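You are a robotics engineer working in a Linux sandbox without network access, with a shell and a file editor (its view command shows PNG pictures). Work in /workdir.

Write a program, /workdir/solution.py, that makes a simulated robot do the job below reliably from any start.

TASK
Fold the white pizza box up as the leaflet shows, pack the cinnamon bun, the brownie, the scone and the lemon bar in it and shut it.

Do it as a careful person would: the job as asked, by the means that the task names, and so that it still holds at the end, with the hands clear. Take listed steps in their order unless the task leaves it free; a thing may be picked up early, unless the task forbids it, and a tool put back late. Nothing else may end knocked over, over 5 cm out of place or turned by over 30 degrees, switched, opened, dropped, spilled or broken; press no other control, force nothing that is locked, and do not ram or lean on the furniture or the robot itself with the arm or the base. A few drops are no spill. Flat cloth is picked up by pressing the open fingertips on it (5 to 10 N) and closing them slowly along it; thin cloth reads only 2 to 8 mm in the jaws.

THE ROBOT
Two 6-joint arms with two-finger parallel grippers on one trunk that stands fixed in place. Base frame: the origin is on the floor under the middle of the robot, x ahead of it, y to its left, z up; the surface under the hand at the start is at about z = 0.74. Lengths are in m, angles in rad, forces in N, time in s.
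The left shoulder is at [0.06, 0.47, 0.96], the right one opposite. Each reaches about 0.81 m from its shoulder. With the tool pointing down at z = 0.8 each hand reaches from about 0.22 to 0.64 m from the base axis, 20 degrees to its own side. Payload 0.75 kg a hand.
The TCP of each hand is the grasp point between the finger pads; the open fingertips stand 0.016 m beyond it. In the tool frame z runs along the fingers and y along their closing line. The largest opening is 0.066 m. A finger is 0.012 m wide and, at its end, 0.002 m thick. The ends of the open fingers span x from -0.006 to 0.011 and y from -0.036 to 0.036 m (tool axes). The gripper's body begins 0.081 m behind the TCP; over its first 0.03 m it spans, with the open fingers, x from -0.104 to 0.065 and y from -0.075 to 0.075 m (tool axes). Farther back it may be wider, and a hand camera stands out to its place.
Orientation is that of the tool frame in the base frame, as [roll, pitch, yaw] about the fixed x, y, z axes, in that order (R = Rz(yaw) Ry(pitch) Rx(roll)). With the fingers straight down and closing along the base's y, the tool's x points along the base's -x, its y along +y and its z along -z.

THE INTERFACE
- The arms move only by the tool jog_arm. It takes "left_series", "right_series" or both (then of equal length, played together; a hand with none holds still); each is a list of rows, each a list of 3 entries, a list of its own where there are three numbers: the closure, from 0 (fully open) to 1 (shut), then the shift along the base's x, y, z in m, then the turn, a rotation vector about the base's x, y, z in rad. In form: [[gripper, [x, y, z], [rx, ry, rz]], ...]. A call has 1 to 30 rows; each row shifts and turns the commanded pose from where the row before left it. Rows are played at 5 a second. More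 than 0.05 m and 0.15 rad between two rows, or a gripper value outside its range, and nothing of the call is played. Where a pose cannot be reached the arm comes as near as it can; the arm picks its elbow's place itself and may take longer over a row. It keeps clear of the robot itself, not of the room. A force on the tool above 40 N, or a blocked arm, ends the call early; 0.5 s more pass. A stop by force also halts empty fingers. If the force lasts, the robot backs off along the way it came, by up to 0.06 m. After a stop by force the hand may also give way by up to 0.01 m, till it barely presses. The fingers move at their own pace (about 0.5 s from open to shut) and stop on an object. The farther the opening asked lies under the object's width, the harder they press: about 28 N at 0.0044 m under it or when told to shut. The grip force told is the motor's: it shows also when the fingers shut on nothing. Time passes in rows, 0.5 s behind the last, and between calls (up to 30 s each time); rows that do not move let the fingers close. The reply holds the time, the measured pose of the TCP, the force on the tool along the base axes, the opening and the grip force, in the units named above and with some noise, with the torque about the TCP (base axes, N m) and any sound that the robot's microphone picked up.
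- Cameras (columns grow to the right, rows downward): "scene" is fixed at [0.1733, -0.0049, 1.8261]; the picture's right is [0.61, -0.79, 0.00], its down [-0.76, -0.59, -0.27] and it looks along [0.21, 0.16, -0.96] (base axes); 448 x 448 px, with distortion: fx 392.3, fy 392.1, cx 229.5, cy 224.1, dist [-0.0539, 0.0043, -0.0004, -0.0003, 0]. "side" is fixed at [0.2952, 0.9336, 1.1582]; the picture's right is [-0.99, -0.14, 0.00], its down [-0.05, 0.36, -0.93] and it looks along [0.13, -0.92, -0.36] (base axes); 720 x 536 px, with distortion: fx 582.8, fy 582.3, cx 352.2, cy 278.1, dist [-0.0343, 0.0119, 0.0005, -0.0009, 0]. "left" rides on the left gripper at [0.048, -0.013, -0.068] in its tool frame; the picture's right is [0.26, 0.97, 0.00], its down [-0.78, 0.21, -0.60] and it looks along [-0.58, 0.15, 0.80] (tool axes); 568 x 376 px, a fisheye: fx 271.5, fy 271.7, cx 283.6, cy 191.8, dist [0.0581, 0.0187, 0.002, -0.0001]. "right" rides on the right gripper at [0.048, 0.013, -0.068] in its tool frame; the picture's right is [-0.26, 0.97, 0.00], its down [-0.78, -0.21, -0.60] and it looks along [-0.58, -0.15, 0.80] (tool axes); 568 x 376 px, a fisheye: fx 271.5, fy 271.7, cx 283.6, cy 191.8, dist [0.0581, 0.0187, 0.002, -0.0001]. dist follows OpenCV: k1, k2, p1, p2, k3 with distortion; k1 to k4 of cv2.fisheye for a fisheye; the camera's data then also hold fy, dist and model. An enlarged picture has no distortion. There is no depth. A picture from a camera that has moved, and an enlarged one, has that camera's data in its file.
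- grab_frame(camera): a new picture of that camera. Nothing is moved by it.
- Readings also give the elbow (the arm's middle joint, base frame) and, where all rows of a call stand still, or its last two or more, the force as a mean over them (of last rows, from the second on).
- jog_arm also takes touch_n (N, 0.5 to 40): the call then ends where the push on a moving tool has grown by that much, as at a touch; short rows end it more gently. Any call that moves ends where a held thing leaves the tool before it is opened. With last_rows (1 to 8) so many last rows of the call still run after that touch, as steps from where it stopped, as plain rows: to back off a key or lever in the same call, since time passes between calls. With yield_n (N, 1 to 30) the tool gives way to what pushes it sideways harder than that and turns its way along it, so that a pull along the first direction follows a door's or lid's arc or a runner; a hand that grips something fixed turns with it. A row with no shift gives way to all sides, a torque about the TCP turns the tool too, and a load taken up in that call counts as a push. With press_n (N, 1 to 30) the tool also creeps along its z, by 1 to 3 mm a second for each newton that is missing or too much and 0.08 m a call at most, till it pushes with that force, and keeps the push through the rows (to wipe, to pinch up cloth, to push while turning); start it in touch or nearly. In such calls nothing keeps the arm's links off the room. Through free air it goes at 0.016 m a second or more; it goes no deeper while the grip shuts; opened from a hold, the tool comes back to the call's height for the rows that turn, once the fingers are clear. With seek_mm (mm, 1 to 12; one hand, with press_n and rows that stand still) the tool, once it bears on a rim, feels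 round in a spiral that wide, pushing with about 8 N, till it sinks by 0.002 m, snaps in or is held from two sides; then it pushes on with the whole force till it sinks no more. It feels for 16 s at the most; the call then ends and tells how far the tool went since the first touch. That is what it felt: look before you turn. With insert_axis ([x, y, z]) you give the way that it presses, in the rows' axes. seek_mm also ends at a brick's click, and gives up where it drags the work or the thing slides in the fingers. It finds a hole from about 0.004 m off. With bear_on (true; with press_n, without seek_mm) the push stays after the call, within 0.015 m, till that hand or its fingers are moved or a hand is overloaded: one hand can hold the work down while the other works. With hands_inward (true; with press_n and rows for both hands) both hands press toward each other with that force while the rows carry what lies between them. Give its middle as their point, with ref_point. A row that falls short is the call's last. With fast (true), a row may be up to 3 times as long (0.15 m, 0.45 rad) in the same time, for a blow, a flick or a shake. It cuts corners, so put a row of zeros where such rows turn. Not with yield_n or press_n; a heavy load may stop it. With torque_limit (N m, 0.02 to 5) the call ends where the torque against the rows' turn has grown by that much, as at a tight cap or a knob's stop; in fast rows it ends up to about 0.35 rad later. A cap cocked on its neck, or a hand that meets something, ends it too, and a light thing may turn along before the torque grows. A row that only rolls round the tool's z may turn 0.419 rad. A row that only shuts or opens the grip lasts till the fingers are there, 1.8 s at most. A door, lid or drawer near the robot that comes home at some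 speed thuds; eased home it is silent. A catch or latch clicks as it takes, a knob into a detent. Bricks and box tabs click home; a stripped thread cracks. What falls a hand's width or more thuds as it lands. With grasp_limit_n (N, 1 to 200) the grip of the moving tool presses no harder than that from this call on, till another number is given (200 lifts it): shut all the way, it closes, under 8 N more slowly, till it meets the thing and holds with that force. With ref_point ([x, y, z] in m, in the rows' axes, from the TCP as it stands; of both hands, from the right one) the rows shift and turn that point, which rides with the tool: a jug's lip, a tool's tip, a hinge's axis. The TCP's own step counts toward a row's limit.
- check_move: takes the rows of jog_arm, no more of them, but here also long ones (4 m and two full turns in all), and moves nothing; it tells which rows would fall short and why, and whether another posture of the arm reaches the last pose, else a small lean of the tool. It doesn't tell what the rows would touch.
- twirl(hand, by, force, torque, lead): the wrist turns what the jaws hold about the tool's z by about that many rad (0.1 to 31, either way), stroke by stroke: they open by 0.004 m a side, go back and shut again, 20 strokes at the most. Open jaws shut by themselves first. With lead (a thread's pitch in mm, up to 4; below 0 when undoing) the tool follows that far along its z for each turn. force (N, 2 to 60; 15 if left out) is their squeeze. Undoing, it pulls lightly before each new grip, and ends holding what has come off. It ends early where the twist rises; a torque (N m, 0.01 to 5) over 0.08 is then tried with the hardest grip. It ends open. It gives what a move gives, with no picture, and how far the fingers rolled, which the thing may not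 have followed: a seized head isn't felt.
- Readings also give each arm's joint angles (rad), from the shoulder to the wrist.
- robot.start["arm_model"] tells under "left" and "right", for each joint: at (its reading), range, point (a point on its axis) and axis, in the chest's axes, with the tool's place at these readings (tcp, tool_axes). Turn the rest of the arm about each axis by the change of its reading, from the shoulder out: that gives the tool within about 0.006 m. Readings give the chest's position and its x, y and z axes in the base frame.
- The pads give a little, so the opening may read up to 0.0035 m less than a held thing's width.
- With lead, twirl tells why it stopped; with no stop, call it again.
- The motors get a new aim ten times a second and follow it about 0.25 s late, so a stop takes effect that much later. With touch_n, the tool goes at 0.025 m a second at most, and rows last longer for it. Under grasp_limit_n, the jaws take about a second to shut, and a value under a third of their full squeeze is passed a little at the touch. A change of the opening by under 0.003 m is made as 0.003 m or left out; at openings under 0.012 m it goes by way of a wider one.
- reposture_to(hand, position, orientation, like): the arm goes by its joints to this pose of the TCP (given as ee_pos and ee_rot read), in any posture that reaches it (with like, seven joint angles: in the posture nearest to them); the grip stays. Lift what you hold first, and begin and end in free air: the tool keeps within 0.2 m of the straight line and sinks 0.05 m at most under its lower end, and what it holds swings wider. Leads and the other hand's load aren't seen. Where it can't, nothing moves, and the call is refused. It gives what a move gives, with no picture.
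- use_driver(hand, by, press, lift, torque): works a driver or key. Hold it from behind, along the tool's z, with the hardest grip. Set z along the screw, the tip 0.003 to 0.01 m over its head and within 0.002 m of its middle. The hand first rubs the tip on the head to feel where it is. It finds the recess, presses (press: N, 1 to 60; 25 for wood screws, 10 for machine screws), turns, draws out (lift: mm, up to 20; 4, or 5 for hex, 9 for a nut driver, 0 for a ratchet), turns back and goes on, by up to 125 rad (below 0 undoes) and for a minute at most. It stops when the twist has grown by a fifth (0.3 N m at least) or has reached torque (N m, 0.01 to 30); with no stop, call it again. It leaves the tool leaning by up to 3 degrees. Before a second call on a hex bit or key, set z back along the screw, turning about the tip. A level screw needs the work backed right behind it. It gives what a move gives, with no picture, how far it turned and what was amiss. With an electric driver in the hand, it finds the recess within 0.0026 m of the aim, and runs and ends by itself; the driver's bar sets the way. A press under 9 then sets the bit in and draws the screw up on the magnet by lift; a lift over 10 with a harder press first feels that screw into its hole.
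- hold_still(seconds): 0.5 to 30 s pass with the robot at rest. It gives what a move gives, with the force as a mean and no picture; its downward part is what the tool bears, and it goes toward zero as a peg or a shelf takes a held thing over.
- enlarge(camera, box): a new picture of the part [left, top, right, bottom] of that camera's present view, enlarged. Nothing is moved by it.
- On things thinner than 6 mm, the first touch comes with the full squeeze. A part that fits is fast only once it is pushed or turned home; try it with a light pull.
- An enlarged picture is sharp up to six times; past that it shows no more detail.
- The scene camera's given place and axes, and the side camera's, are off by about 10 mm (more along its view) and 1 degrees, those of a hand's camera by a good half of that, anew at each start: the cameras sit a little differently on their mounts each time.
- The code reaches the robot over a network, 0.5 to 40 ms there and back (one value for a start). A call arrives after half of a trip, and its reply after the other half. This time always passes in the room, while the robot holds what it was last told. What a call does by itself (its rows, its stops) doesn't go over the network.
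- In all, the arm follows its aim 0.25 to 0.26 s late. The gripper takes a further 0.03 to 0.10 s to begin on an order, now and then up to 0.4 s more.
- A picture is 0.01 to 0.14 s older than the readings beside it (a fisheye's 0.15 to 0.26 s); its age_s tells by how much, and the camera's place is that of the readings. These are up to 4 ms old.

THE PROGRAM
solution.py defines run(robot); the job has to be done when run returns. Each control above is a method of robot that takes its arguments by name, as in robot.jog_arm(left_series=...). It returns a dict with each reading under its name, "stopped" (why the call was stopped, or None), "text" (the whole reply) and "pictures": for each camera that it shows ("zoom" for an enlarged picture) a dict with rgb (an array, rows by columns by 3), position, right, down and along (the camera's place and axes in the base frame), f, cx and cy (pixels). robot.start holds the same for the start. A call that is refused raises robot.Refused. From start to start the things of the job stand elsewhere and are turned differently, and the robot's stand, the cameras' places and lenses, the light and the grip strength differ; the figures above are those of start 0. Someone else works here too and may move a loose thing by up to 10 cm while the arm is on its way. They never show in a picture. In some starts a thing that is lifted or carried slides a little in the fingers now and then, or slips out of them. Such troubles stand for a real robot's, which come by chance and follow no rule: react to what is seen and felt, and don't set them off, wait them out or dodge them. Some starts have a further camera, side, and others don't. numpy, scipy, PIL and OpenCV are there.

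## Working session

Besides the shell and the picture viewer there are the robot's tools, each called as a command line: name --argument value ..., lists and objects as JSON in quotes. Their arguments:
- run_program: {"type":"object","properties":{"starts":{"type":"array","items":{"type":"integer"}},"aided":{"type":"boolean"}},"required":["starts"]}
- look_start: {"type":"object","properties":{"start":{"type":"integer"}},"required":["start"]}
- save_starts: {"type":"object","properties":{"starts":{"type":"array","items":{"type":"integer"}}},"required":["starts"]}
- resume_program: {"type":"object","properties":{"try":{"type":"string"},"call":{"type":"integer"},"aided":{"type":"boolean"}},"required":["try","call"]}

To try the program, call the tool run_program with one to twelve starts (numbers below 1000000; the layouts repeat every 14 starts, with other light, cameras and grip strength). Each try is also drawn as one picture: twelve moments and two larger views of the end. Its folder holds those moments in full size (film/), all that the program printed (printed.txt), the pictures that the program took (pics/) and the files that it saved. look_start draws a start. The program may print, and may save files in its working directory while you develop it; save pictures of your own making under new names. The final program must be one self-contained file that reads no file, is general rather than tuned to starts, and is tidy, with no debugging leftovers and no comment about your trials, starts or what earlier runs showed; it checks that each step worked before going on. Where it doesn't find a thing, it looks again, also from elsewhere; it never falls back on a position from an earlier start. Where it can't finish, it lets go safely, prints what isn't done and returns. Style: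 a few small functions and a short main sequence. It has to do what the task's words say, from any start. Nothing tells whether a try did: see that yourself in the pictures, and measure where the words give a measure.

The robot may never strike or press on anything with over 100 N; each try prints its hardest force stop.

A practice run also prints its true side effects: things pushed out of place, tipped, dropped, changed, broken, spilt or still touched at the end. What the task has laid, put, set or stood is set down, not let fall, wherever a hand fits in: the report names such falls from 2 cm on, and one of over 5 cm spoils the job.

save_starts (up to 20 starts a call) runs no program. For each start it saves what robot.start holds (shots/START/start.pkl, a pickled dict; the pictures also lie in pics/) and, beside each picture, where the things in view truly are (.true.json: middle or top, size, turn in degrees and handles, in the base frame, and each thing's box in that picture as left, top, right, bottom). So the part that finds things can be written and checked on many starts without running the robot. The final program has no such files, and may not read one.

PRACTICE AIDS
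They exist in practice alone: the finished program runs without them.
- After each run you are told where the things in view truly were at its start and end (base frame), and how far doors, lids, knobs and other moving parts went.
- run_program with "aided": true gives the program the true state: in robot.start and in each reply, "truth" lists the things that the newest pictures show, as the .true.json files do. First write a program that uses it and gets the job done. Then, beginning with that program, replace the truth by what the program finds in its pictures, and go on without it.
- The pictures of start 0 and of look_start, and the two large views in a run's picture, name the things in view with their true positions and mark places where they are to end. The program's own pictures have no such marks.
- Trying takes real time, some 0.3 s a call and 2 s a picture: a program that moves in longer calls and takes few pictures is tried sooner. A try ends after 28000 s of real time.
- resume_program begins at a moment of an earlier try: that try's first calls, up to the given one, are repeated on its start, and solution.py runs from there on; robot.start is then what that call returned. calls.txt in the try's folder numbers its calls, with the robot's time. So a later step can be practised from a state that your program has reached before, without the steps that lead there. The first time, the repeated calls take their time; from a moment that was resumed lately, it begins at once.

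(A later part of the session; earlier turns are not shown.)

View /workdir/tmp/m.png

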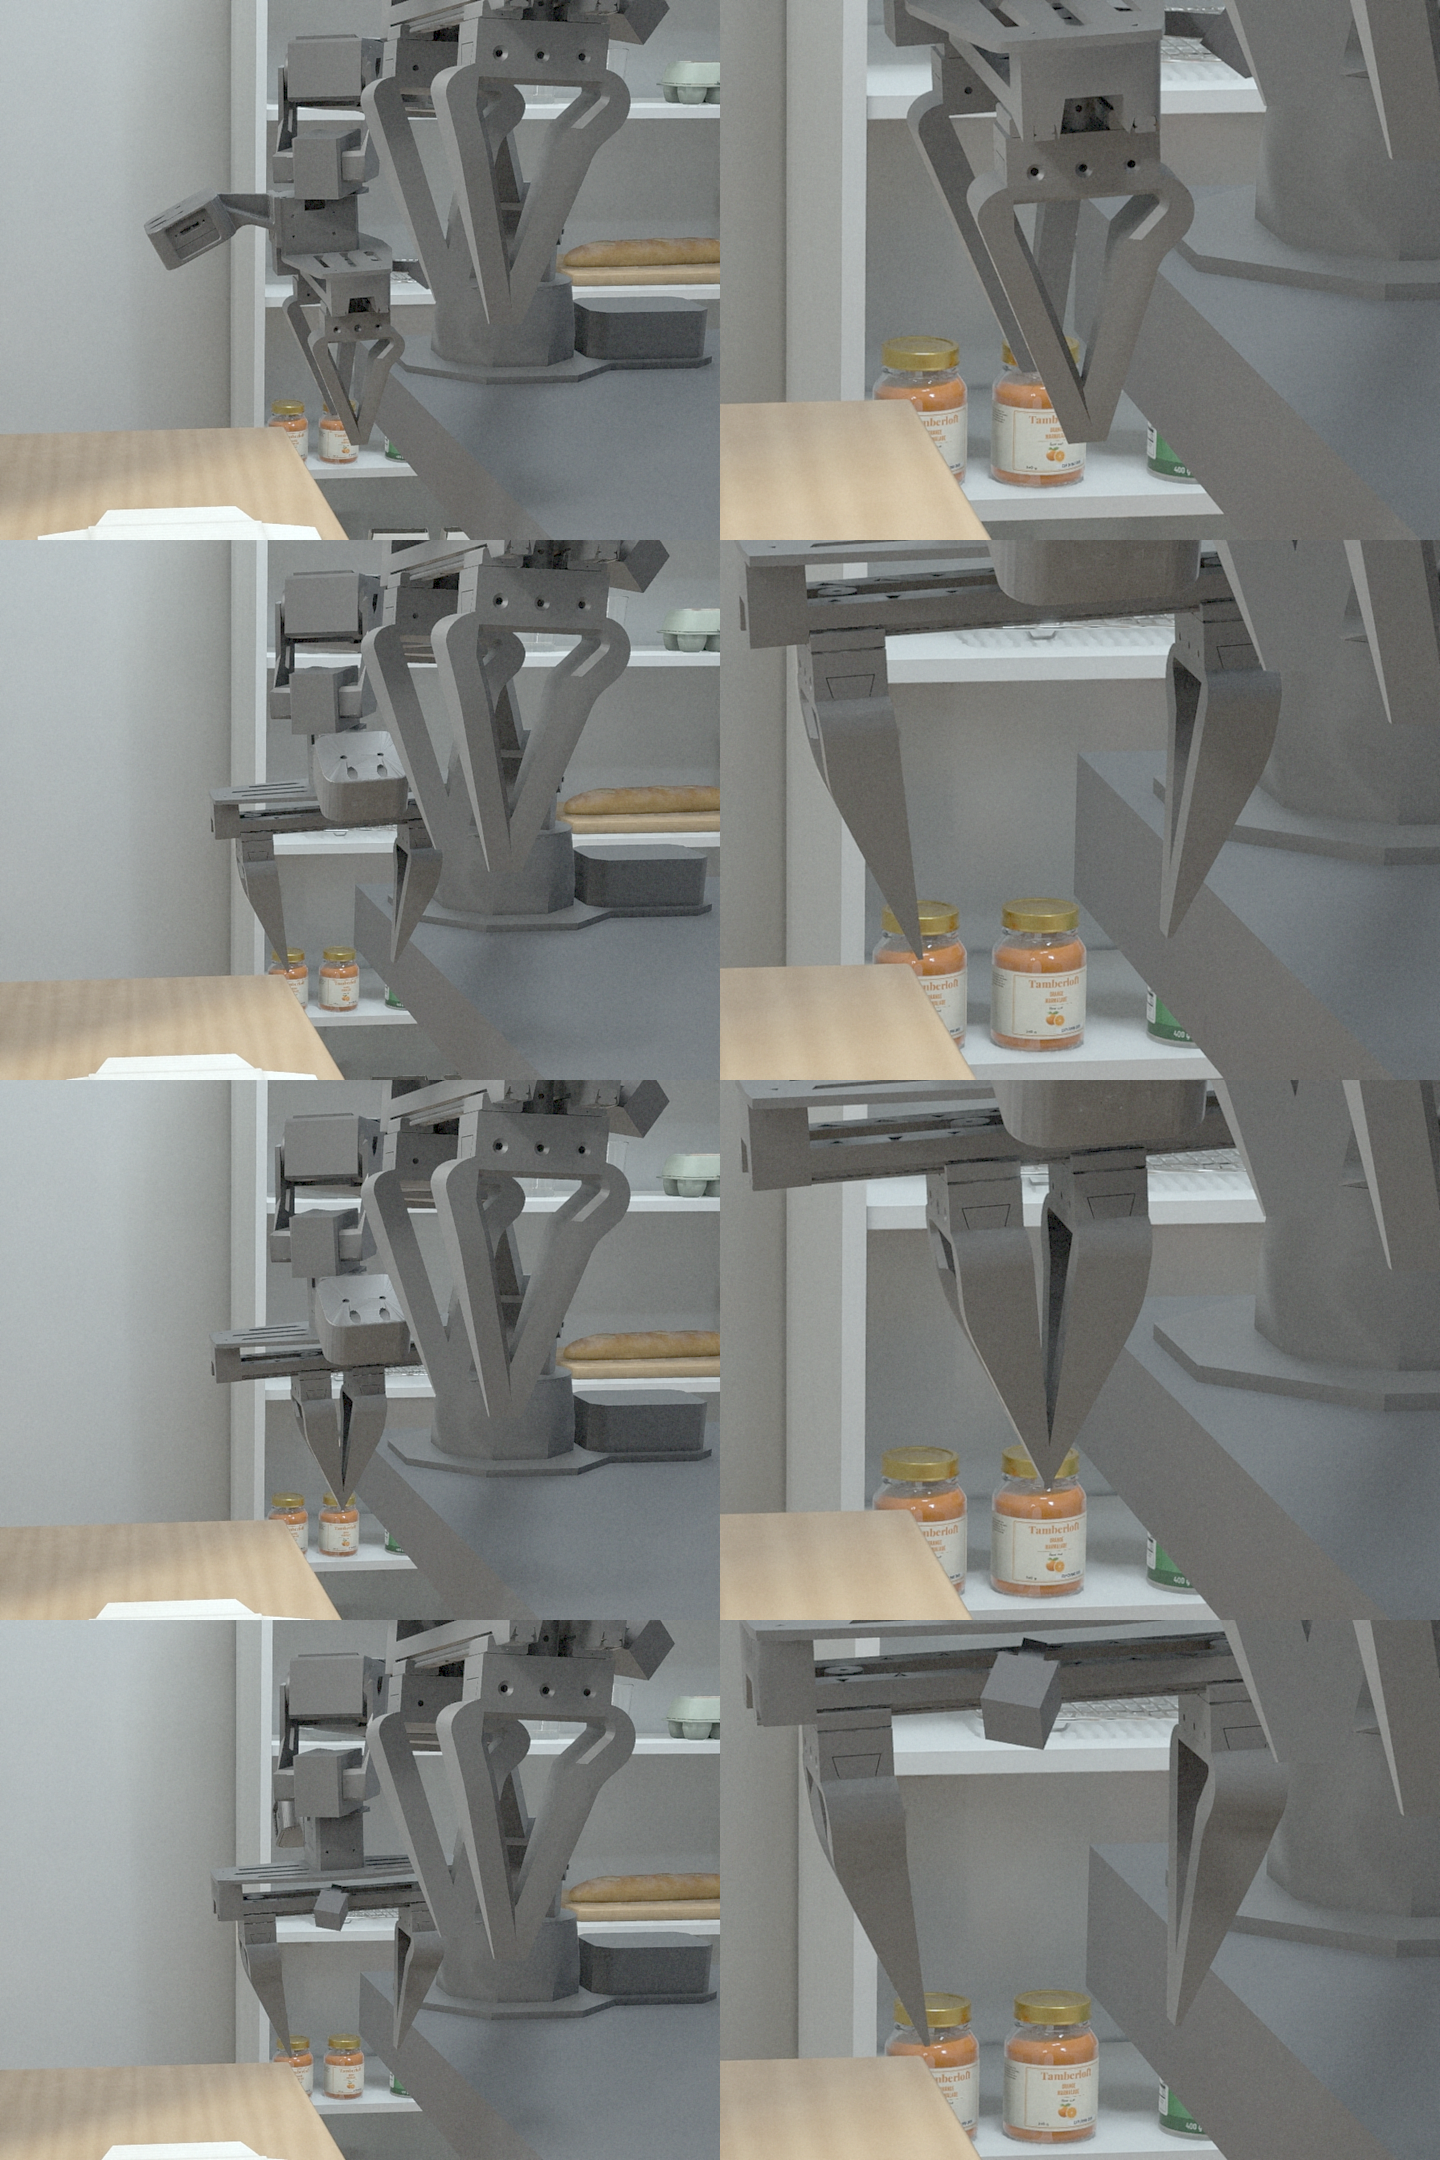

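View /workdir/tmp/m2.png

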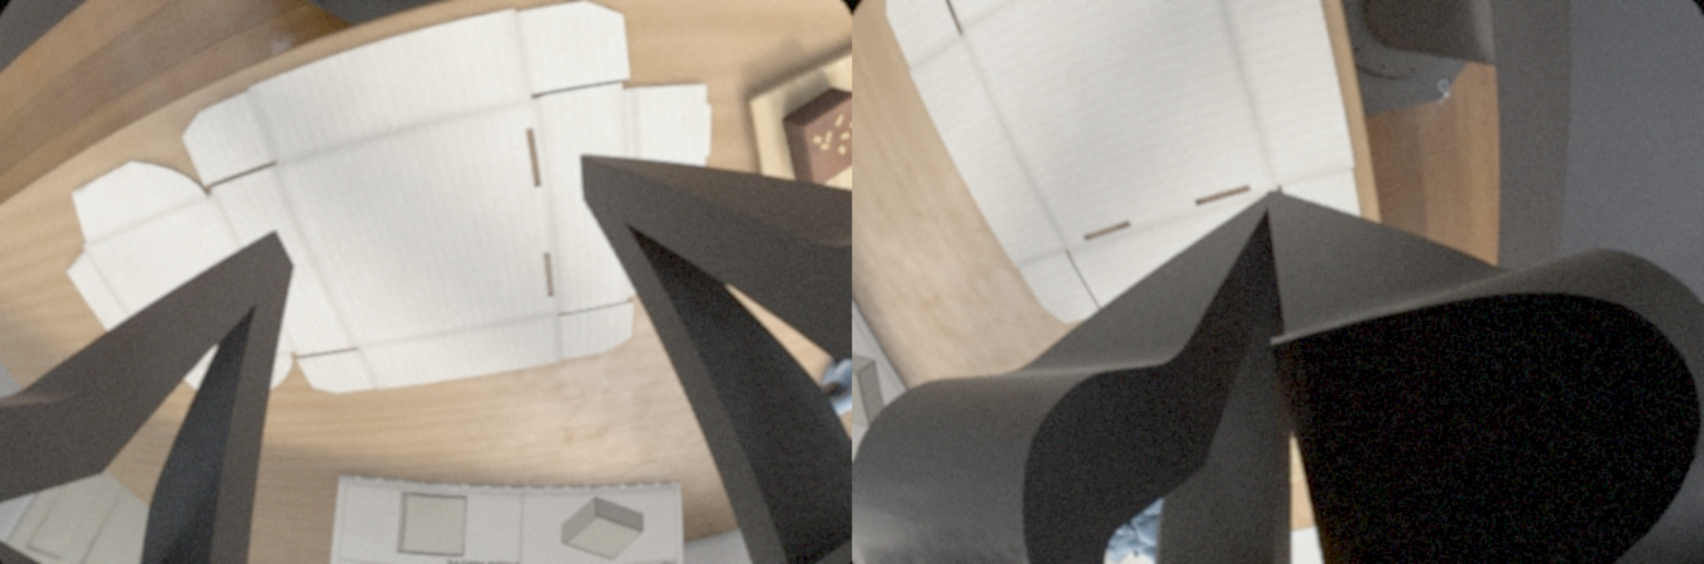

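```bash
cd /workdir; mkdir -p dev; cat > dev/cam.py <<'EOF'
import numpy as np, cv2
def project(p, X):
    """world points -> pixels for a picture dict"""
    X=np.asarray(X,float)
    d=X-p['position']
    c=np.stack([d@p['right'],d@p['down'],d@p['along']],-1)
    return cam_project(p,c)
def cam_project(p,c):
    x,y,z=c[...,0],c[...,1],c[...,2]
    fy=p.get('fy',p['f']); m=p.get('model'); k=p.get('dist')
    if m=='fisheye':
        r=np.hypot(x,y)+1e-12; t=np.arctan2(r,z)
        td=t*(1+k[0]*t**2+k[1]*t**4+k[2]*t**6+k[3]*t**8)
        a,b=x/r*td,y/r*td
    else:
        a,b=x/z,y/z
        if k is not None:
            r2=a*a+b*b; g=1+k[0]*r2+k[1]*r2**2+k[4]*r2**3
            a,b=a*g+2*k[2]*a*b+k[3]*(r2+2*a*a), b*g+k[2]*(r2+2*b*b)+2*k[3]*a*b
    return np.stack([p['cx']+p['f']*a,p['cy']+fy*b],-1)
def topview(p,z,x0,x1,y0,y1,res):
    xs=np.arange(x1,x0,-res); ys=np.arange(y1,y0,-res)
    X,Y=np.meshgrid(xs,ys,indexing='ij')
    uv=project(p,np.stack([X,Y,np.full_like(X,z)],-1)).astype('f4')
    return cv2.remap(np.ascontiguousarray(p['rgb']),uv[...,0],uv[...,1],cv2.INTER_CUBIC)
EOF
python3 -c "
import sys; sys.path.append('dev')
from cam import *
import pickle
ims=[]
for s in range(14):
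    d=pickle.load(open(f'shots/{s}/start.pkl','rb'))
    p=d['pictures']['scene']
    print(s,p['position'],p['f'],p['along'], d['pictures']['side']['position'], d['pictures']['left']['f'], d['pictures']['left']['rgb'].shape)
    im=topview(p,0.74,0.0,0.9,-0.6,0.6,0.0025)[:,:,::-1].copy()
    px=lambda x,y:(int((0.6-y)/0.0025),int((0.9-x)/0.0025))
    for sy in (0.47,-0.47):
        for r in (0.6,0.7): cv2.circle(im,px(0.06,sy),int(r/0.0025),(0,255,0) if sy>0 else (255,0,0),1)
    cv2.line(im,px(0.2,0.6),px(0.2,-0.6),(0,0,255),1)
    cv2.putText(im,str(s),(5,25),0,0.8,(0,0,255),2)
    ims.append(im)
ims+= [ims[0]*0]*2
cv2.imwrite('tmp/m.png',np.vstack([np.hstack(ims[i*4:i*4+4]) for i in range(4)]))
"
```

```text
0 [ 0.1733 -0.0049  1.8261] 392.3 [ 0.2108  0.1622 -0.964 ] [0.2952 0.9336 1.1582] 271.5 (376, 568, 3)
1 [0.2741 0.2773 1.7965] 386.6 [ 0.1288 -0.0927 -0.9873] [0.4847 0.9595 1.1442] 271.5 (376, 568, 3)
2 [ 0.1916 -0.0273  1.8125] 379.9 [ 0.1039  0.1479 -0.9835] [-0.1137  1.1743  1.2752] 271.5 (376, 568, 3)
3 [0.2498 0.2834 1.7629] 387.7 [ 0.1472 -0.1647 -0.9753] [0.343  1.2606 1.2026] 271.5 (376, 568, 3)
4 [ 0.2521 -0.3071  1.7047] 375.7 [ 0.1772  0.3388 -0.924 ] [ 0.0441 -0.7119  1.2314] 271.5 (376, 568, 3)
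5 [ 0.2537 -0.0849  1.8108] 363.7 [ 0.161   0.1695 -0.9723] [0.283  0.8618 1.1182] 271.5 (376, 568, 3)
6 [ 0.1293 -0.1441  1.7934] 397.7 [ 0.2495  0.2451 -0.9368] [0.0692 1.1789 1.3002] 271.5 (376, 568, 3)
7 [ 0.1943 -0.0879  1.7732] 379.5 [ 0.1675  0.1375 -0.9762] [0.1207 0.7873 1.16  ] 271.5 (376, 568, 3)
8 [ 0.5912 -0.2464  1.7926] 428.9 [-0.1553  0.1617 -0.9745] [0.9906 0.5255 1.1517] 271.5 (376, 568, 3)
9 [ 0.0283 -0.1419  1.7709] 394.4 [ 0.404   0.0269 -0.9144] [0.4887 0.7649 1.1241] 271.5 (376, 568, 3)
10 [ 3.2170e-01 -1.0000e-04  1.7381e+00] 454.7 [ 0.0916 -0.1401 -0.9859] [0.5397 0.5843 1.2037] 271.5 (376, 568, 3)
11 [ 0.1636 -0.2625  1.812 ] 403.8 [ 0.1481  0.3438 -0.9273] [0.2449 1.011  1.0943] 271.5 (376, 568, 3)
12 [ 0.4874 -0.0626  1.7885] 367.1 [-0.153  -0.0342 -0.9876] [0.1414 1.828  1.7506] 271.5 (376, 568, 3)
13 [0.244  0.3426 1.7275] 400.2 [ 0.1674 -0.208  -0.9637] [ 0.1879 -0.7933  1.0603] 271.5 (376, 568, 3)
```

View /workdir/tmp/m.png

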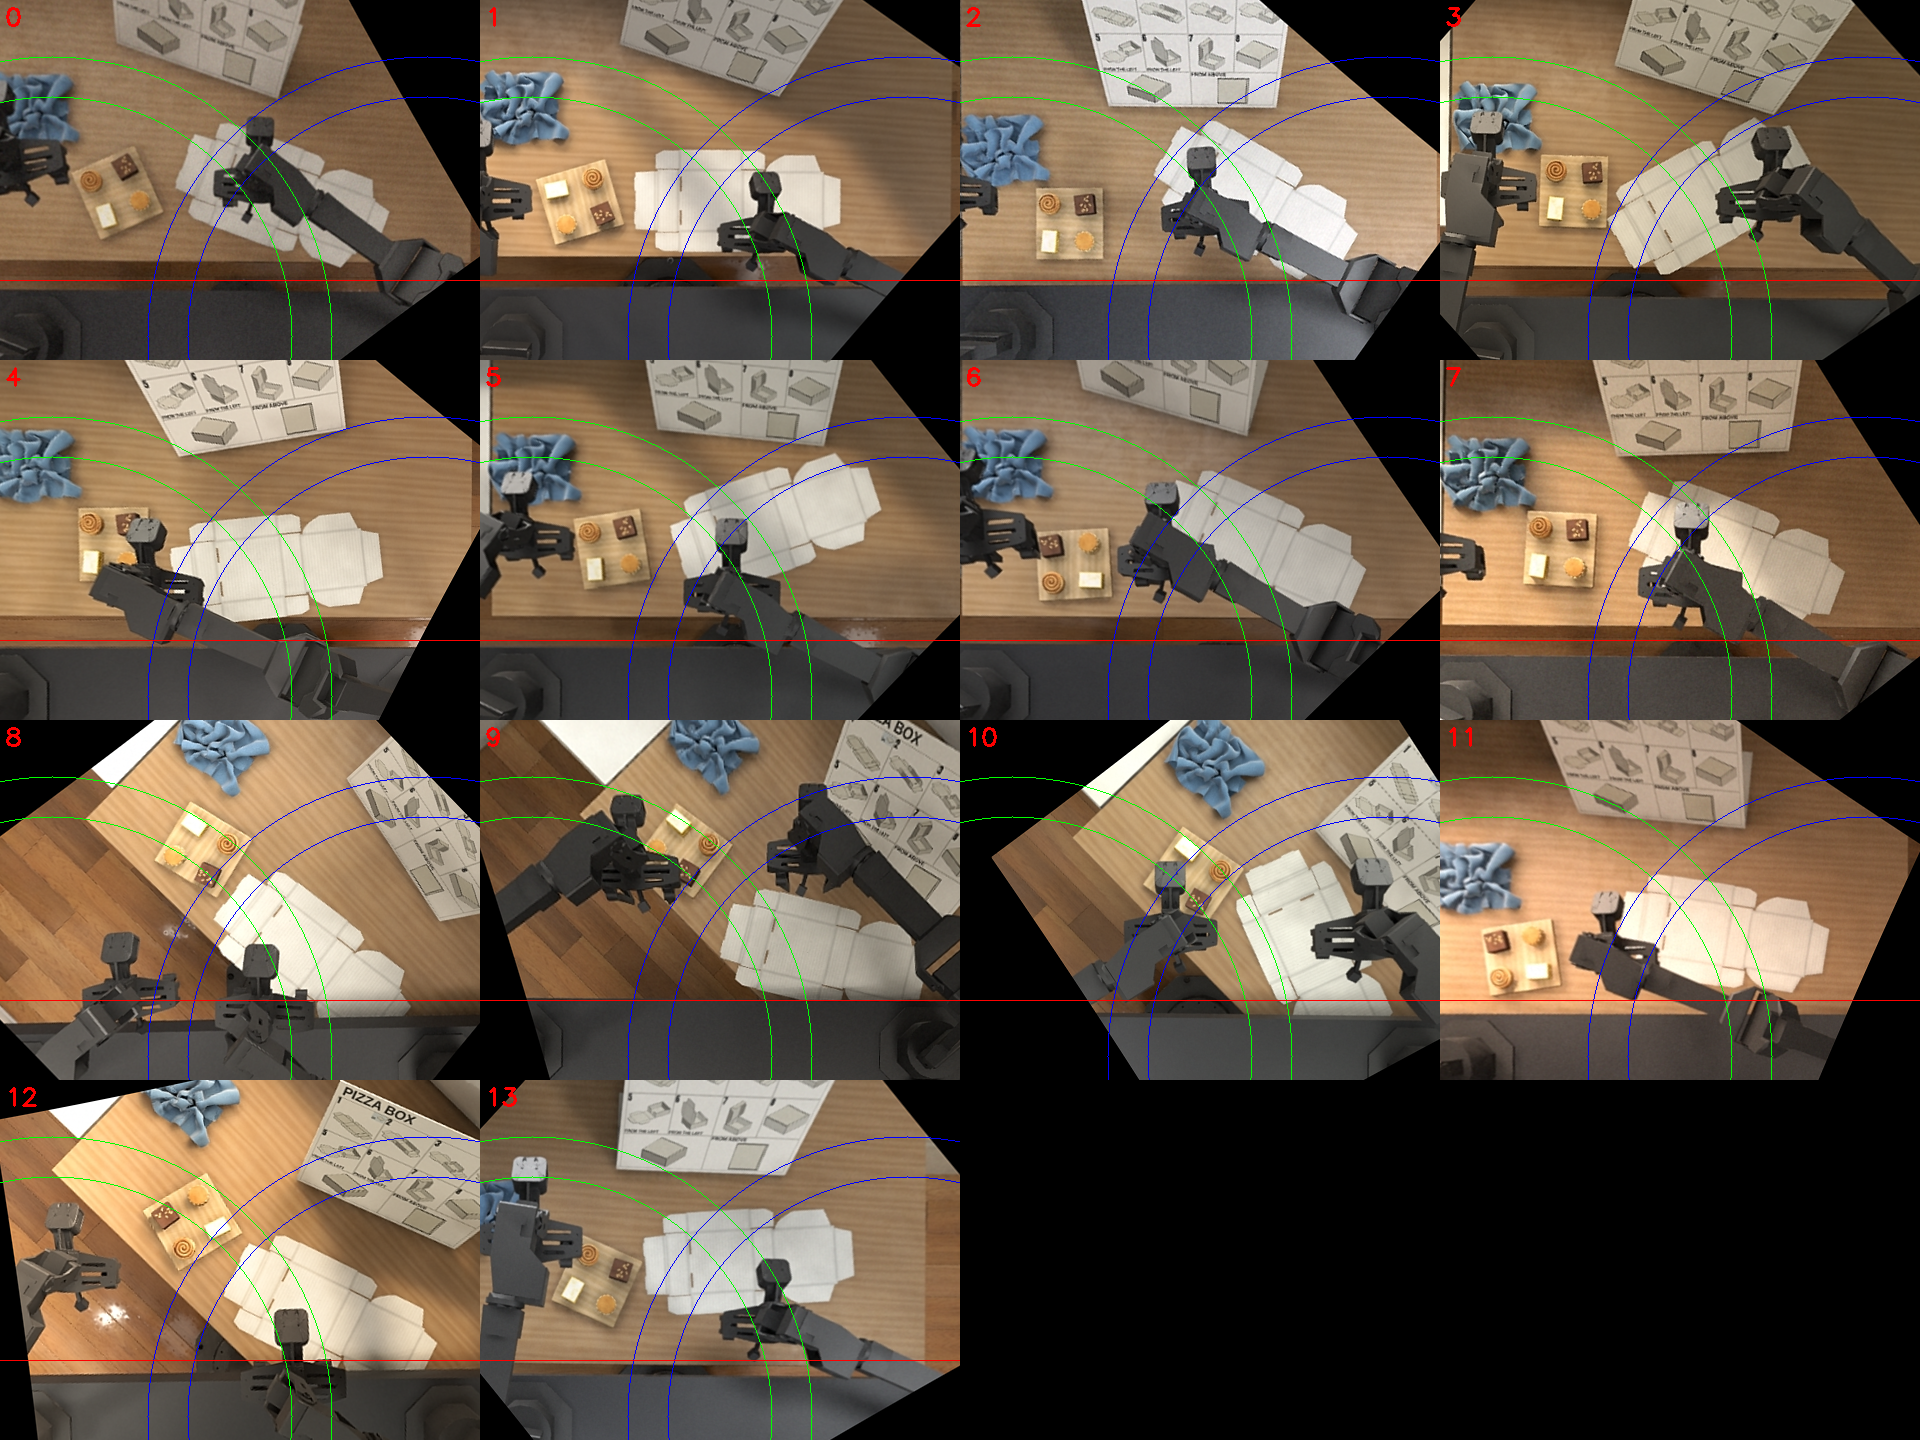

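```bash
cd /workdir; cat > dev/geom0.py <<'EOF'
import json,glob,numpy as np
from scipy.optimize import least_squares
S=[]
for s in range(14):
    th={}
    for f in glob.glob(f'shots/{s}/pics/*.true.json'):
        for t in json.load(open(f))['things']: th[t['name']]=t
    pts={}
    for n,t in th.items():
        if n.startswith('white'):
            for k in ('centre','pivot','top'):
                if k in t: pts[n[16:]+':'+k]=t[k][:2]
            if 'handles' in t: pts[n[16:]+':h']=t['handles'][0][:2]
    S.append((pts,th['white pizza box']))
names=sorted({k for p,_ in S for k in p})
def res(x):
    P=x[:42].reshape(14,3); M=dict(zip(names,x[42:].reshape(-1,2))); r=[]
    for (pts,b),p in zip(S,P):
        c,s=np.cos(p[2]),np.sin(p[2]); R=np.array([[c,-s],[s,c]])
        for k,v in pts.items(): r+=list(R@M[k]+p[:2]-v)
    r+=list(10*M[':centre'])+[10*M['front wall:pivot'][0]-10*M['back wall:pivot'][0]]
    return np.array(r)
x0=np.r_[np.array([[*b['centre'][:2],np.radians(b['yaw']-180)] for _,b in S]).ravel(),np.zeros(2*len(names))]
o=least_squares(res,x0)
for n,m in zip(names,o.x[42:].reshape(-1,2)): print(n.ljust(28),np.round(m*1000,1),sum(n in p for p,_ in S))
P=o.x[:42].reshape(14,3); P[:,2]=(P[:,2]+np.pi)%(2*np.pi)-np.pi
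print(np.round(P,4), np.std(o.fun)); np.save('dev/trueposes.npy',P)
EOF
python3 dev/geom0.py
python3 -c "
import sys; sys.path.append('dev')
from cam import *
import pickle
for i,(n,y0,y1) in enumerate((('blank1',0.0,0.22),('blank2',-0.345,-0.08),('blank',-0.35,0.22))):
    p=pickle.load(open(f'runs/002_start1/{n}.pkl','rb'))
    print({k:v for k,v in p.items() if k!='rgb'})
"
```

```text
:centre                      [-0.  0.] 14
back wall:centre             [   0.  -107.4] 14
back wall:pivot              [ -0.1 -81.5] 14
front wall:centre            [-1.000e-01  1.073e+02] 14
front wall:pivot             [-0.1 81.7] 14
inner wall:centre            [ -0.2 164.7] 13
inner wall:h                 [ -0.3 181.8] 13
inner wall:pivot             [-1.000e-01  1.394e+02] 13
inside:top                   [-0.1 -1.7] 14
left back ear:centre         [ 101.9 -106.8] 4
left back ear:h              [  91.9 -128.3] 4
left back ear:pivot          [102.9 -78. ] 4
left front ear:centre        [101.7 107.6] 7
left front ear:h             [ 91.6 130.3] 7
left front ear:pivot         [102.8  78.4] 7
left side:centre             [1.022e+02 1.000e-01] 11
left side:pivot              [76.5  0.1] 11
lid:centre                   [ 1.000e-01 -2.091e+02] 2
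lid:pivot                    [  -0.2 -132.3] 2
right back ear:centre        [-102.1 -106.9] 14
right back ear:h             [ -97.6 -128.9] 14
right back ear:pivot         [-102.6  -78.3] 14
right front ear:centre       [-102.1  107.4] 14
right front ear:h            [-98. 130.] 14
right front ear:pivot        [-102.9   78. ] 14
right lid wing:centre        [ -91.4 -212.6] 6
right lid wing:h             [-106.8 -224.4] 6
right lid wing:pivot         [ -72.1 -209.3] 6
right side:centre            [-1.023e+02 -1.000e-01] 14
right side:pivot             [-76.7  -0. ] 14
wall top:centre              [ -0.3 136.1] 14
wall top:pivot               [-1.000e-01  1.326e+02] 14
[[ 0.4335 -0.0272 -0.3437]
 [ 0.3897  0.0061 -0.0031]
 [ 0.4175 -0.05   -0.5321]
 [ 0.4    -0.0026  0.5113]
 [ 0.3693 -0.0514  0.1098]
 [ 0.471  -0.0642  0.3192]
 [ 0.4491 -0.0885 -0.4037]
 [ 0.4471 -0.0667 -0.3534]
 [ 0.35   -0.1237 -0.6724]
 [ 0.3255 -0.1831 -0.2287]
 [ 0.3697 -0.2516 -1.135 ]
 [ 0.3861 -0.0287 -0.156 ]
 [ 0.3317 -0.1612 -0.4707]
 [ 0.4588  0.0023  0.0683]] 0.0002753412532047292
{'position': array([0.2741, 0.2773, 1.7965]), 'right': array([-0.5843, -0.8115,  0.    ]), 'down': array([-0.8012,  0.5769, -0.1587]), 'along': array([ 0.1288, -0.0927, -0.9873]), 'f': 1727.3, 'cx': 131.7, 'cy': 287.2, 'age_s': 0.102}
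{'position': array([0.2741, 0.2773, 1.7965]), 'right': array([-0.5843, -0.8115,  0.    ]), 'down': array([-0.8012,  0.5769, -0.1587]), 'along': array([ 0.1288, -0.0927, -0.9873]), 'f': 1694.2, 'cx': -265.9, 'cy': 530.6, 'age_s': 0.045}
{'position': array([0.2741, 0.2773, 1.7965]), 'right': array([-0.5843, -0.8115,  0.    ]), 'down': array([-0.8012,  0.5769, -0.1587]), 'along': array([ 0.1288, -0.0927, -0.9873]), 'f': 852.5, 'cx': 76.6, 'cy': 300.7, 'age_s': 0.072}
```

```bash
cd /workdir; cat > dev/geom1.py <<'EOF'
import sys; sys.path.append('dev')
from cam import *
import pickle
res=0.0002
out=[]
for n,y0,y1 in (('blank1',0.0,0.22),('blank2',-0.345,-0.06),('blank',-0.35,0.22)):
    p=pickle.load(open(f'runs/002_start1/{n}.pkl','rb'))
    im=topview(p,0.743,0.22,0.56,y0,y1,res)
    f=cv2.GaussianBlur(im.astype('f4'),(0,0),1)
    sat=(f[...,0]-f[...,2])/(f[...,0]+f[...,2]+1)
    m=((sat<0.19)&(f.sum(-1)>300)).astype('u1')
    cs,_=cv2.findContours(m,cv2.RETR_LIST,cv2.CHAIN_APPROX_NONE)
    print(n)
    for c in cs:
        if len(c)>200:
            a=cv2.approxPolyDP(c,3,True)[:,0]
            P=np.c_[0.56-a[:,1]*res,y1-a[:,0]*res]
            print(np.round((P-[0.3897,0.0061])*1000,1).tolist())
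EOF
python3 dev/geom1.py
```

```text
blank1
[[-15.7, 95.5], [-16.1, 91.3], [-52.3, 91.7], [-51.7, 95.9]]
[[68.1, 95.1], [67.5, 90.9], [31.3, 91.5], [31.7, 95.7]]
[[133.3, 136.5], [123.3, 155.9], [87.9, 156.1], [87.3, 97.3], [85.1, 97.1], [84.1, 100.9], [85.7, 107.1], [85.5, 151.5], [81.5, 152.1], [78.7, 205.9], [67.9, 206.1], [65.9, 208.7], [61.9, 209.3], [35.1, 209.3], [32.3, 206.3], [11.9, 206.1], [-15.9, 206.3], [-18.5, 209.3], [-44.5, 209.5], [-49.3, 209.3], [-51.3, 206.5], [-62.1, 206.3], [-62.9, 204.1], [-65.3, 166.3], [-65.5, 152.5], [-69.9, 152.1], [-69.9, 105.7], [-68.5, 101.1], [-69.1, 98.5], [-71.5, 98.5], [-71.5, 156.3], [-106.9, 156.5], [-117.3, 136.7], [-117.1, 99.1], [-118.9, 98.3], [-119.1, 34.7], [-66.1, -5.9], [121.5, -5.9], [134.7, 13.1], [135.1, 96.1], [134.5, 97.5], [133.1, 97.5]]
blank2
[[-72.1, -66.1], [-83.9, -66.1], [-112.1, -105.5], [-107.5, -115.1], [-71.9, -115.1]]
[[83.1, -84.1], [59.7, -66.1], [-68.7, -66.1], [-68.9, -111.1], [-68.1, -112.1], [-64.9, -112.3], [-64.7, -117.1], [-75.1, -120.7], [-80.9, -124.5], [-88.1, -132.1], [-97.9, -146.1], [-107.1, -164.1], [-107.3, -238.3], [-65.7, -255.1], [-65.5, -261.3], [-64.1, -262.3], [-59.7, -262.7], [-48.3, -303.7], [60.9, -304.7], [62.9, -300.5], [73.3, -263.5], [77.5, -263.1], [79.1, -261.9], [79.3, -256.3], [120.7, -239.9], [121.3, -165.7], [112.1, -147.1], [103.9, -134.7], [95.7, -125.7], [87.1, -120.1], [79.3, -117.9], [79.5, -113.3], [83.1, -112.3]]
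[[122.3, -115.9], [123.1, -114.7], [86.3, -86.9], [86.9, -116.3]]
blank
[[-153.7, -90.1], [-157.3, -90.7], [-158.7, -92.3], [-158.3, -93.7], [-153.9, -94.5], [-153.1, -96.9], [-157.3, -101.9], [-159.7, -107.7], [-163.5, -110.7], [-161.9, -115.5], [-158.9, -113.5], [-149.9, -111.3], [-153.9, -106.3], [-148.7, -103.7], [-148.1, -97.7], [-149.9, -94.7], [-152.9, -92.9]]
[[-15.5, 92.3], [-16.3, 91.5], [-49.7, 91.7], [-51.3, 92.5], [-51.7, 95.1], [-16.5, 95.9], [-15.5, 95.3]]
[[68.3, 94.9], [67.5, 91.1], [33.1, 91.1], [31.9, 92.1], [32.5, 95.7], [66.9, 95.9]]
[[78.5, 206.5], [68.9, 206.5], [65.5, 209.5], [36.1, 209.5], [31.7, 206.5], [-5.5, 206.3], [-14.7, 206.5], [-18.9, 209.5], [-45.1, 209.9], [-48.5, 209.5], [-51.5, 206.7], [-61.3, 206.5], [-62.9, 202.7], [-65.7, 153.1], [-69.3, 152.3], [-69.9, 149.5], [-69.7, 106.7], [-68.7, 98.9], [-69.5, 98.3], [-70.9, 98.7], [-71.1, 103.1], [-70.9, 156.1], [-74.1, 156.9], [-106.5, 156.7], [-109.9, 151.5], [-117.1, 136.3], [-117.3, 99.3], [-119.1, 97.5], [-119.5, 57.9], [-118.9, -57.1], [-116.9, -58.7], [-117.1, -94.9], [-106.9, -115.5], [-72.1, -115.5], [-71.3, -114.3], [-71.9, -59.3], [-71.1, -57.9], [-69.5, -57.9], [-68.5, -59.1], [-68.1, -63.5], [-68.5, -111.3], [-64.9, -112.1], [-64.3, -115.5], [-65.5, -117.7], [-71.9, -118.9], [-80.9, -124.5], [-86.7, -130.3], [-98.9, -147.3], [-99.3, -149.5], [-106.9, -163.3], [-107.3, -237.3], [-105.3, -239.7], [-65.3, -255.7], [-65.3, -261.1], [-63.1, -262.5], [-60.5, -261.9], [-59.3, -263.1], [-48.7, -302.7], [-47.3, -304.1], [61.9, -304.7], [73.3, -265.1], [74.5, -263.5], [78.1, -263.1], [79.7, -261.9], [79.9, -256.7], [116.7, -242.3], [121.5, -239.5], [121.7, -165.1], [112.3, -146.1], [104.9, -135.1], [93.5, -123.3], [87.9, -119.7], [80.7, -118.1], [79.7, -116.7], [79.7, -113.3], [83.7, -111.9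], [83.7, -64.5], [85.5, -58.7], [86.9, -60.1], [87.1, -116.1], [122.1, -116.3], [132.7, -97.1], [132.7, -64.1], [134.9, -53.7], [135.7, 95.9], [135.3, 97.5], [133.5, 98.9], [134.1, 135.9], [123.5, 156.3], [88.1, 155.9], [87.3, 153.9], [87.7, 97.9], [86.9, 97.1], [85.3, 97.9], [84.9, 101.9], [86.1, 107.5], [86.3, 150.7], [85.5, 151.9], [83.3, 151.5], [82.3, 152.5], [79.7, 204.7]]
```

```bash
cd /workdir; cat > dev/kin.py <<'EOF'
import numpy as np
from scipy.spatial.transform import Rotation as Rot
SH={'left':np.array([0.06,0.47,0.96]),'right':np.array([0.06,-0.47,0.96])}
SG={'left':np.array([-1,1,1,-1,1,-1.]),'right':np.ones(6)}
L1=np.hypot(0.05955,0.3); A1=np.arctan2(0.05955,0.3); L2=0.3; L3=0.1997
LO=np.array([-3.05,-1.815,0.035,-3.05,-1.83,-3.05]); HI=np.array([3.05,1.2217,3.1,3.05,2.199,3.05])
RT=np.array([[0,0,1],[0,1,0],[-1,0,0.]])
def rx(a): c,s=np.cos(a),np.sin(a); return np.array([[1,0,0],[0,c,-s],[0,s,c]])
def ry(a): c,s=np.cos(a),np.sin(a); return np.array([[c,0,s],[0,1,0],[-s,0,c]])
def rz(a): c,s=np.cos(a),np.sin(a); return np.array([[c,-s,0],[s,c,0],[0,0,1]])
def rv(v): return Rot.from_rotvec(v).as_matrix()
def lg(R): return Rot.from_matrix(R).as_rotvec()
def unit(v): v=np.asarray(v,float); return v/np.linalg.norm(v)
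def joints(r,h): return np.array(r[h+'_joint angles'])[[0,1,3,4,5,6]]*SG[h]
def pose(r,h): return np.array(r[h+'_ee_pos']),Rot.from_euler('xyz',r[h+'_ee_rot']).as_matrix()
def chain(h,q):
    R0=rz(q[0]); e=SH[h]+R0@ry(q[1]+A1)@[0,0,L1]
    R2=R0@ry(q[1]+q[2]-np.pi/2); w=e+R2[:,0]*L2
    R3=R2@rx(q[3]); R4=R3@ry(q[4]); R=R4@rx(q[5])@RT
    p=w+R[:,2]*L3
    return p,R,np.array([SH[h],SH[h],e,w,w,w]),np.array([[0,0,1],R0[:,1],R0[:,1],R2[:,0],R3[:,1],R4[:,0]])
def fk(h,q): return chain(h,q)[:2]
def jac(h,q):
    p,R,P,A=chain(h,q); return np.vstack([np.cross(A,p-P).T,A.T])
def ik(h,p,R,near=None):
    w=p-R[:,2]*L3-SH[h]; d=np.linalg.norm(w)
    if d>L1+L2-1e-6: return None
    q0=np.arctan2(w[1],w[0]); r=np.hypot(w[0],w[1])
    up=np.arctan2(r,w[2])-np.arccos((L1**2+d*d-L2**2)/(2*L1*d))
    q1=up-A1; q2=np.pi-np.arccos((L1**2+L2**2-d*d)/(2*L1*L2))+A1
    M=(rz(q0)@ry(q1+q2-np.pi/2)).T@R@RT.T
    q4=np.arccos(np.clip(M[0,0],-1,1)); q3=np.arctan2(M[1,0],-M[2,0]); q5=np.arctan2(M[0,1],M[0,2])
    return np.array([q0,q1,q2,q3,q4,q5])
def toolR(z,y):
    z=unit(z); y=unit(y-z*np.dot(y,z)); return np.c_[np.cross(y,z),y,z]
EOF
cat > dev/lib0.py <<'EOF'
import numpy as np, cv2, pickle, time
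from kin import *
from cam import *
H=('left','right')
class Bot:
    def __init__(s,robot):
        s.r=robot; s.last=robot.start; s.log=[]; s.n=0
        s.cmd={h:pose(s.last,h) for h in H}; s.g={h:0.0 for h in H}
    def note(s,r,tag=''):
        s.last=r; s.log.append(dict(tag=tag,cmd=dict(s.cmd),r={k:v for k,v in r.items() if k!='pictures'}))
    def rows(s,h,way,v,w):
        p,R=s.cmd[h]; g=s.g[h]; out=[]
        for P,Q,G in way:
            G=g if G is None else G
            d=P-p; t=lg(Q@R.T); n=max(1,int(np.ceil(max(np.linalg.norm(d)/(v*0.2),np.linalg.norm(t)/(w*0.2))-1e-9)))
            out+=[[float(g+(G-g)*(i+1)/n),(d/n).tolist(),(t/n).tolist()] for i in range(n)]
            p,R,g=P,Q,G
        s.cmd[h]=(p,R); s.g[h]=g
        return out
    def go(s,v=0.2,w=0.7,tag='',kw={},**ways):
        rows={h:s.rows(h,way,v,w) for h,way in ways.items()}
        n=max(map(len,rows.values()))
        for h in rows: rows[h]+=[[s.g[h],[0,0,0],[0,0,0]]]*(n-len(rows[h]))
        for i in range(0,n,30):
            r=s.r.jog_arm(**{h+'_series':x[i:i+30] for h,x in rows.items()},**kw)
            if r['stopped']: print('STOP',r['stopped']); break
        s.note(r,tag); return r
    def show(s,h,t=''):
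        r=s.last; p,R=pose(r,h)
        print(t,h,r['clock'],np.round(p,4),'err',np.round((p-s.cmd[h][0])*1000,1),np.round(np.degrees(lg(R@s.cmd[h][1].T)),1),'F',r[h+'_contact_force'],'open',r[h+'_opening'])
    def pic(s,cam,name=None,box=None):
        r=s.r.enlarge(camera=cam,box=[int(b) for b in box]) if box is not None else s.r.grab_frame(camera=cam)
        p=r['pictures']['zoom' if box is not None else cam]
        s.n+=1; name=name or '%03d_%s'%(s.n,cam)
        cv2.imwrite(name+'.png',p['rgb'][:,:,::-1])
        pickle.dump((p,s.log[-1] if s.log else None,r.get('truth')),open(name+'.pkl','wb'))
        return p,r
    def zoom(s,cam,X,size,name=None):
        p=s.r.start['pictures'][cam]; hh,ww=p['rgb'].shape[:2]
        u,v=project(p,X); a=size*p['f']/np.linalg.norm(np.array(X)-p['position'])/2; b=a*hh/ww
        u=np.clip(u,a,ww-a); v=np.clip(v,b,hh-b)
        return s.pic(cam,name,[u-a,v-b,u+a,v+b])
    def save(s): pickle.dump(s.log,open('log.pkl','wb'))
def aim(h,tip,tilt,az=0,roll=0):
    """tool leaning by tilt, pointing az (deg) off the radial direction"""
    d=np.asarray(tip)-SH[h]; a=np.arctan2(d[1],d[0])
    R=rz(a)@rz(np.radians(az))@ry(-np.radians(tilt))@rz(np.radians(roll-az))@np.diag([-1,1,-1.])
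    return np.asarray(tip)-0.016*R[:,2],R
EOF
python3 -c "
import sys,pickle; sys.path.append('dev')
from kin import *
for s in range(14):
    d=pickle.load(open(f'shots/{s}/start.pkl','rb'))
    for h in SH:
        q=joints(d,h); p,R=pose(d,h); P,Q=fk(h,q)
        print(s,h,np.round((P-p)*1000,1),np.round(lg(Q@R.T),3),np.round(ik(h,p,R)-q,3))
" | head -12
cat > solution.py <<'EOF'
import sys; sys.path.append('/workdir/dev')
from lib0 import *
def run(robot):
    b=Bot(robot); rng=np.random.default_rng(0)
    park={h:aim(h,[0.3,0.45*(1 if h=='left' else -1),1.0],0) for h in H}
    b.go(**{h:[(*park[h],0)] for h in H})
    b.zoom('scene',[0.39,-0.06,0.74],0.55)
    for h in H:
        sg=1 if h=='left' else -1
        for i in range(16):
            while True:
                tip=np.array([rng.uniform(0.3,0.48),sg*rng.uniform(-0.1,0.15),rng.uniform(0.78,0.88)])
                P,R=aim(h,tip,rng.uniform(0,45),rng.uniform(-60,60),rng.uniform(-90,90))
                q=ik(h,P,R)
                if q is not None and q[2]>0.7 and q[4]>0.4 and P[0]-R[0,2]*0.15>0.28: break
            b.go(tag='far',**{h:[(P,R,0)]}); b.show(h)
            b.go(tag='zero',**{h:[(P,R,0)]*3}); b.show(h)
            b.pic(h)
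            if i<4:
                for k in range(3):
                    for d in (1,1,1,-1,-1,-1,-1,-1,-1,1,1,1):
                        P=P+np.eye(3)[k]*0.004*d
                        b.go(tag='small',**{h:[(P,R,0)]})
        b.go(**{h:[(*park[h],0)]})
    b.save()
EOF
```

```text
0 left [0.2 0.  0.4] [ 0.    -0.001 -0.   ] [ 0.    -0.     0.001 -0.001 -0.001 -0.   ]
0 right [ 0.6 -0.4  0.2] [-0.     0.001 -0.001] [ 0.002 -0.001  0.002 -0.001 -0.002  0.001]
1 left [-0.  -0.  -0.5] [-0.001  0.001 -0.001] [-0.001 -0.001 -0.001  0.001  0.    -0.001]
1 right [-0.2 -0.1 -0.2] [-0.001  0.001  0.002] [ 0.    -0.001  0.001 -0.001 -0.002  0.002]
2 left [-0.3  0.2 -0.4] [ 0.001  0.001 -0.   ] [-0.    -0.    -0.001 -0.001 -0.    -0.   ]
2 right [-0.1  0.4  0. ] [ 0.002  0.002 -0.   ] [ 0.    -0.001  0.001 -0.002  0.001 -0.   ]
3 left [ 0.2 -0.2  0.2] [-0.001  0.    -0.002] [ 0.    -0.001  0.001  0.001 -0.001 -0.002]
3 right [-0.4  0.3  0.1] [0.001 0.001 0.003] [-0.001  0.001 -0.001 -0.001  0.001  0.002]
4 left [-0.  -0.  -0.4] [-0.001  0.001 -0.001] [-0.    -0.001 -0.     0.001  0.    -0.002]
4 right [ 0.1 -0.3  0.3] [-0.001  0.     0.002] [ 0.    -0.     0.001  0.    -0.003  0.003]
5 left [ 0.1  0.2 -0.2] [ 0.002  0.003 -0.001] [-0.    -0.002  0.002 -0.    -0.003 -0.001]
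5 right [-0.1 -0.2  0.4] [0.001 0.001 0.001] [ 0.     0.001 -0.    -0.001 -0.     0.001]
```

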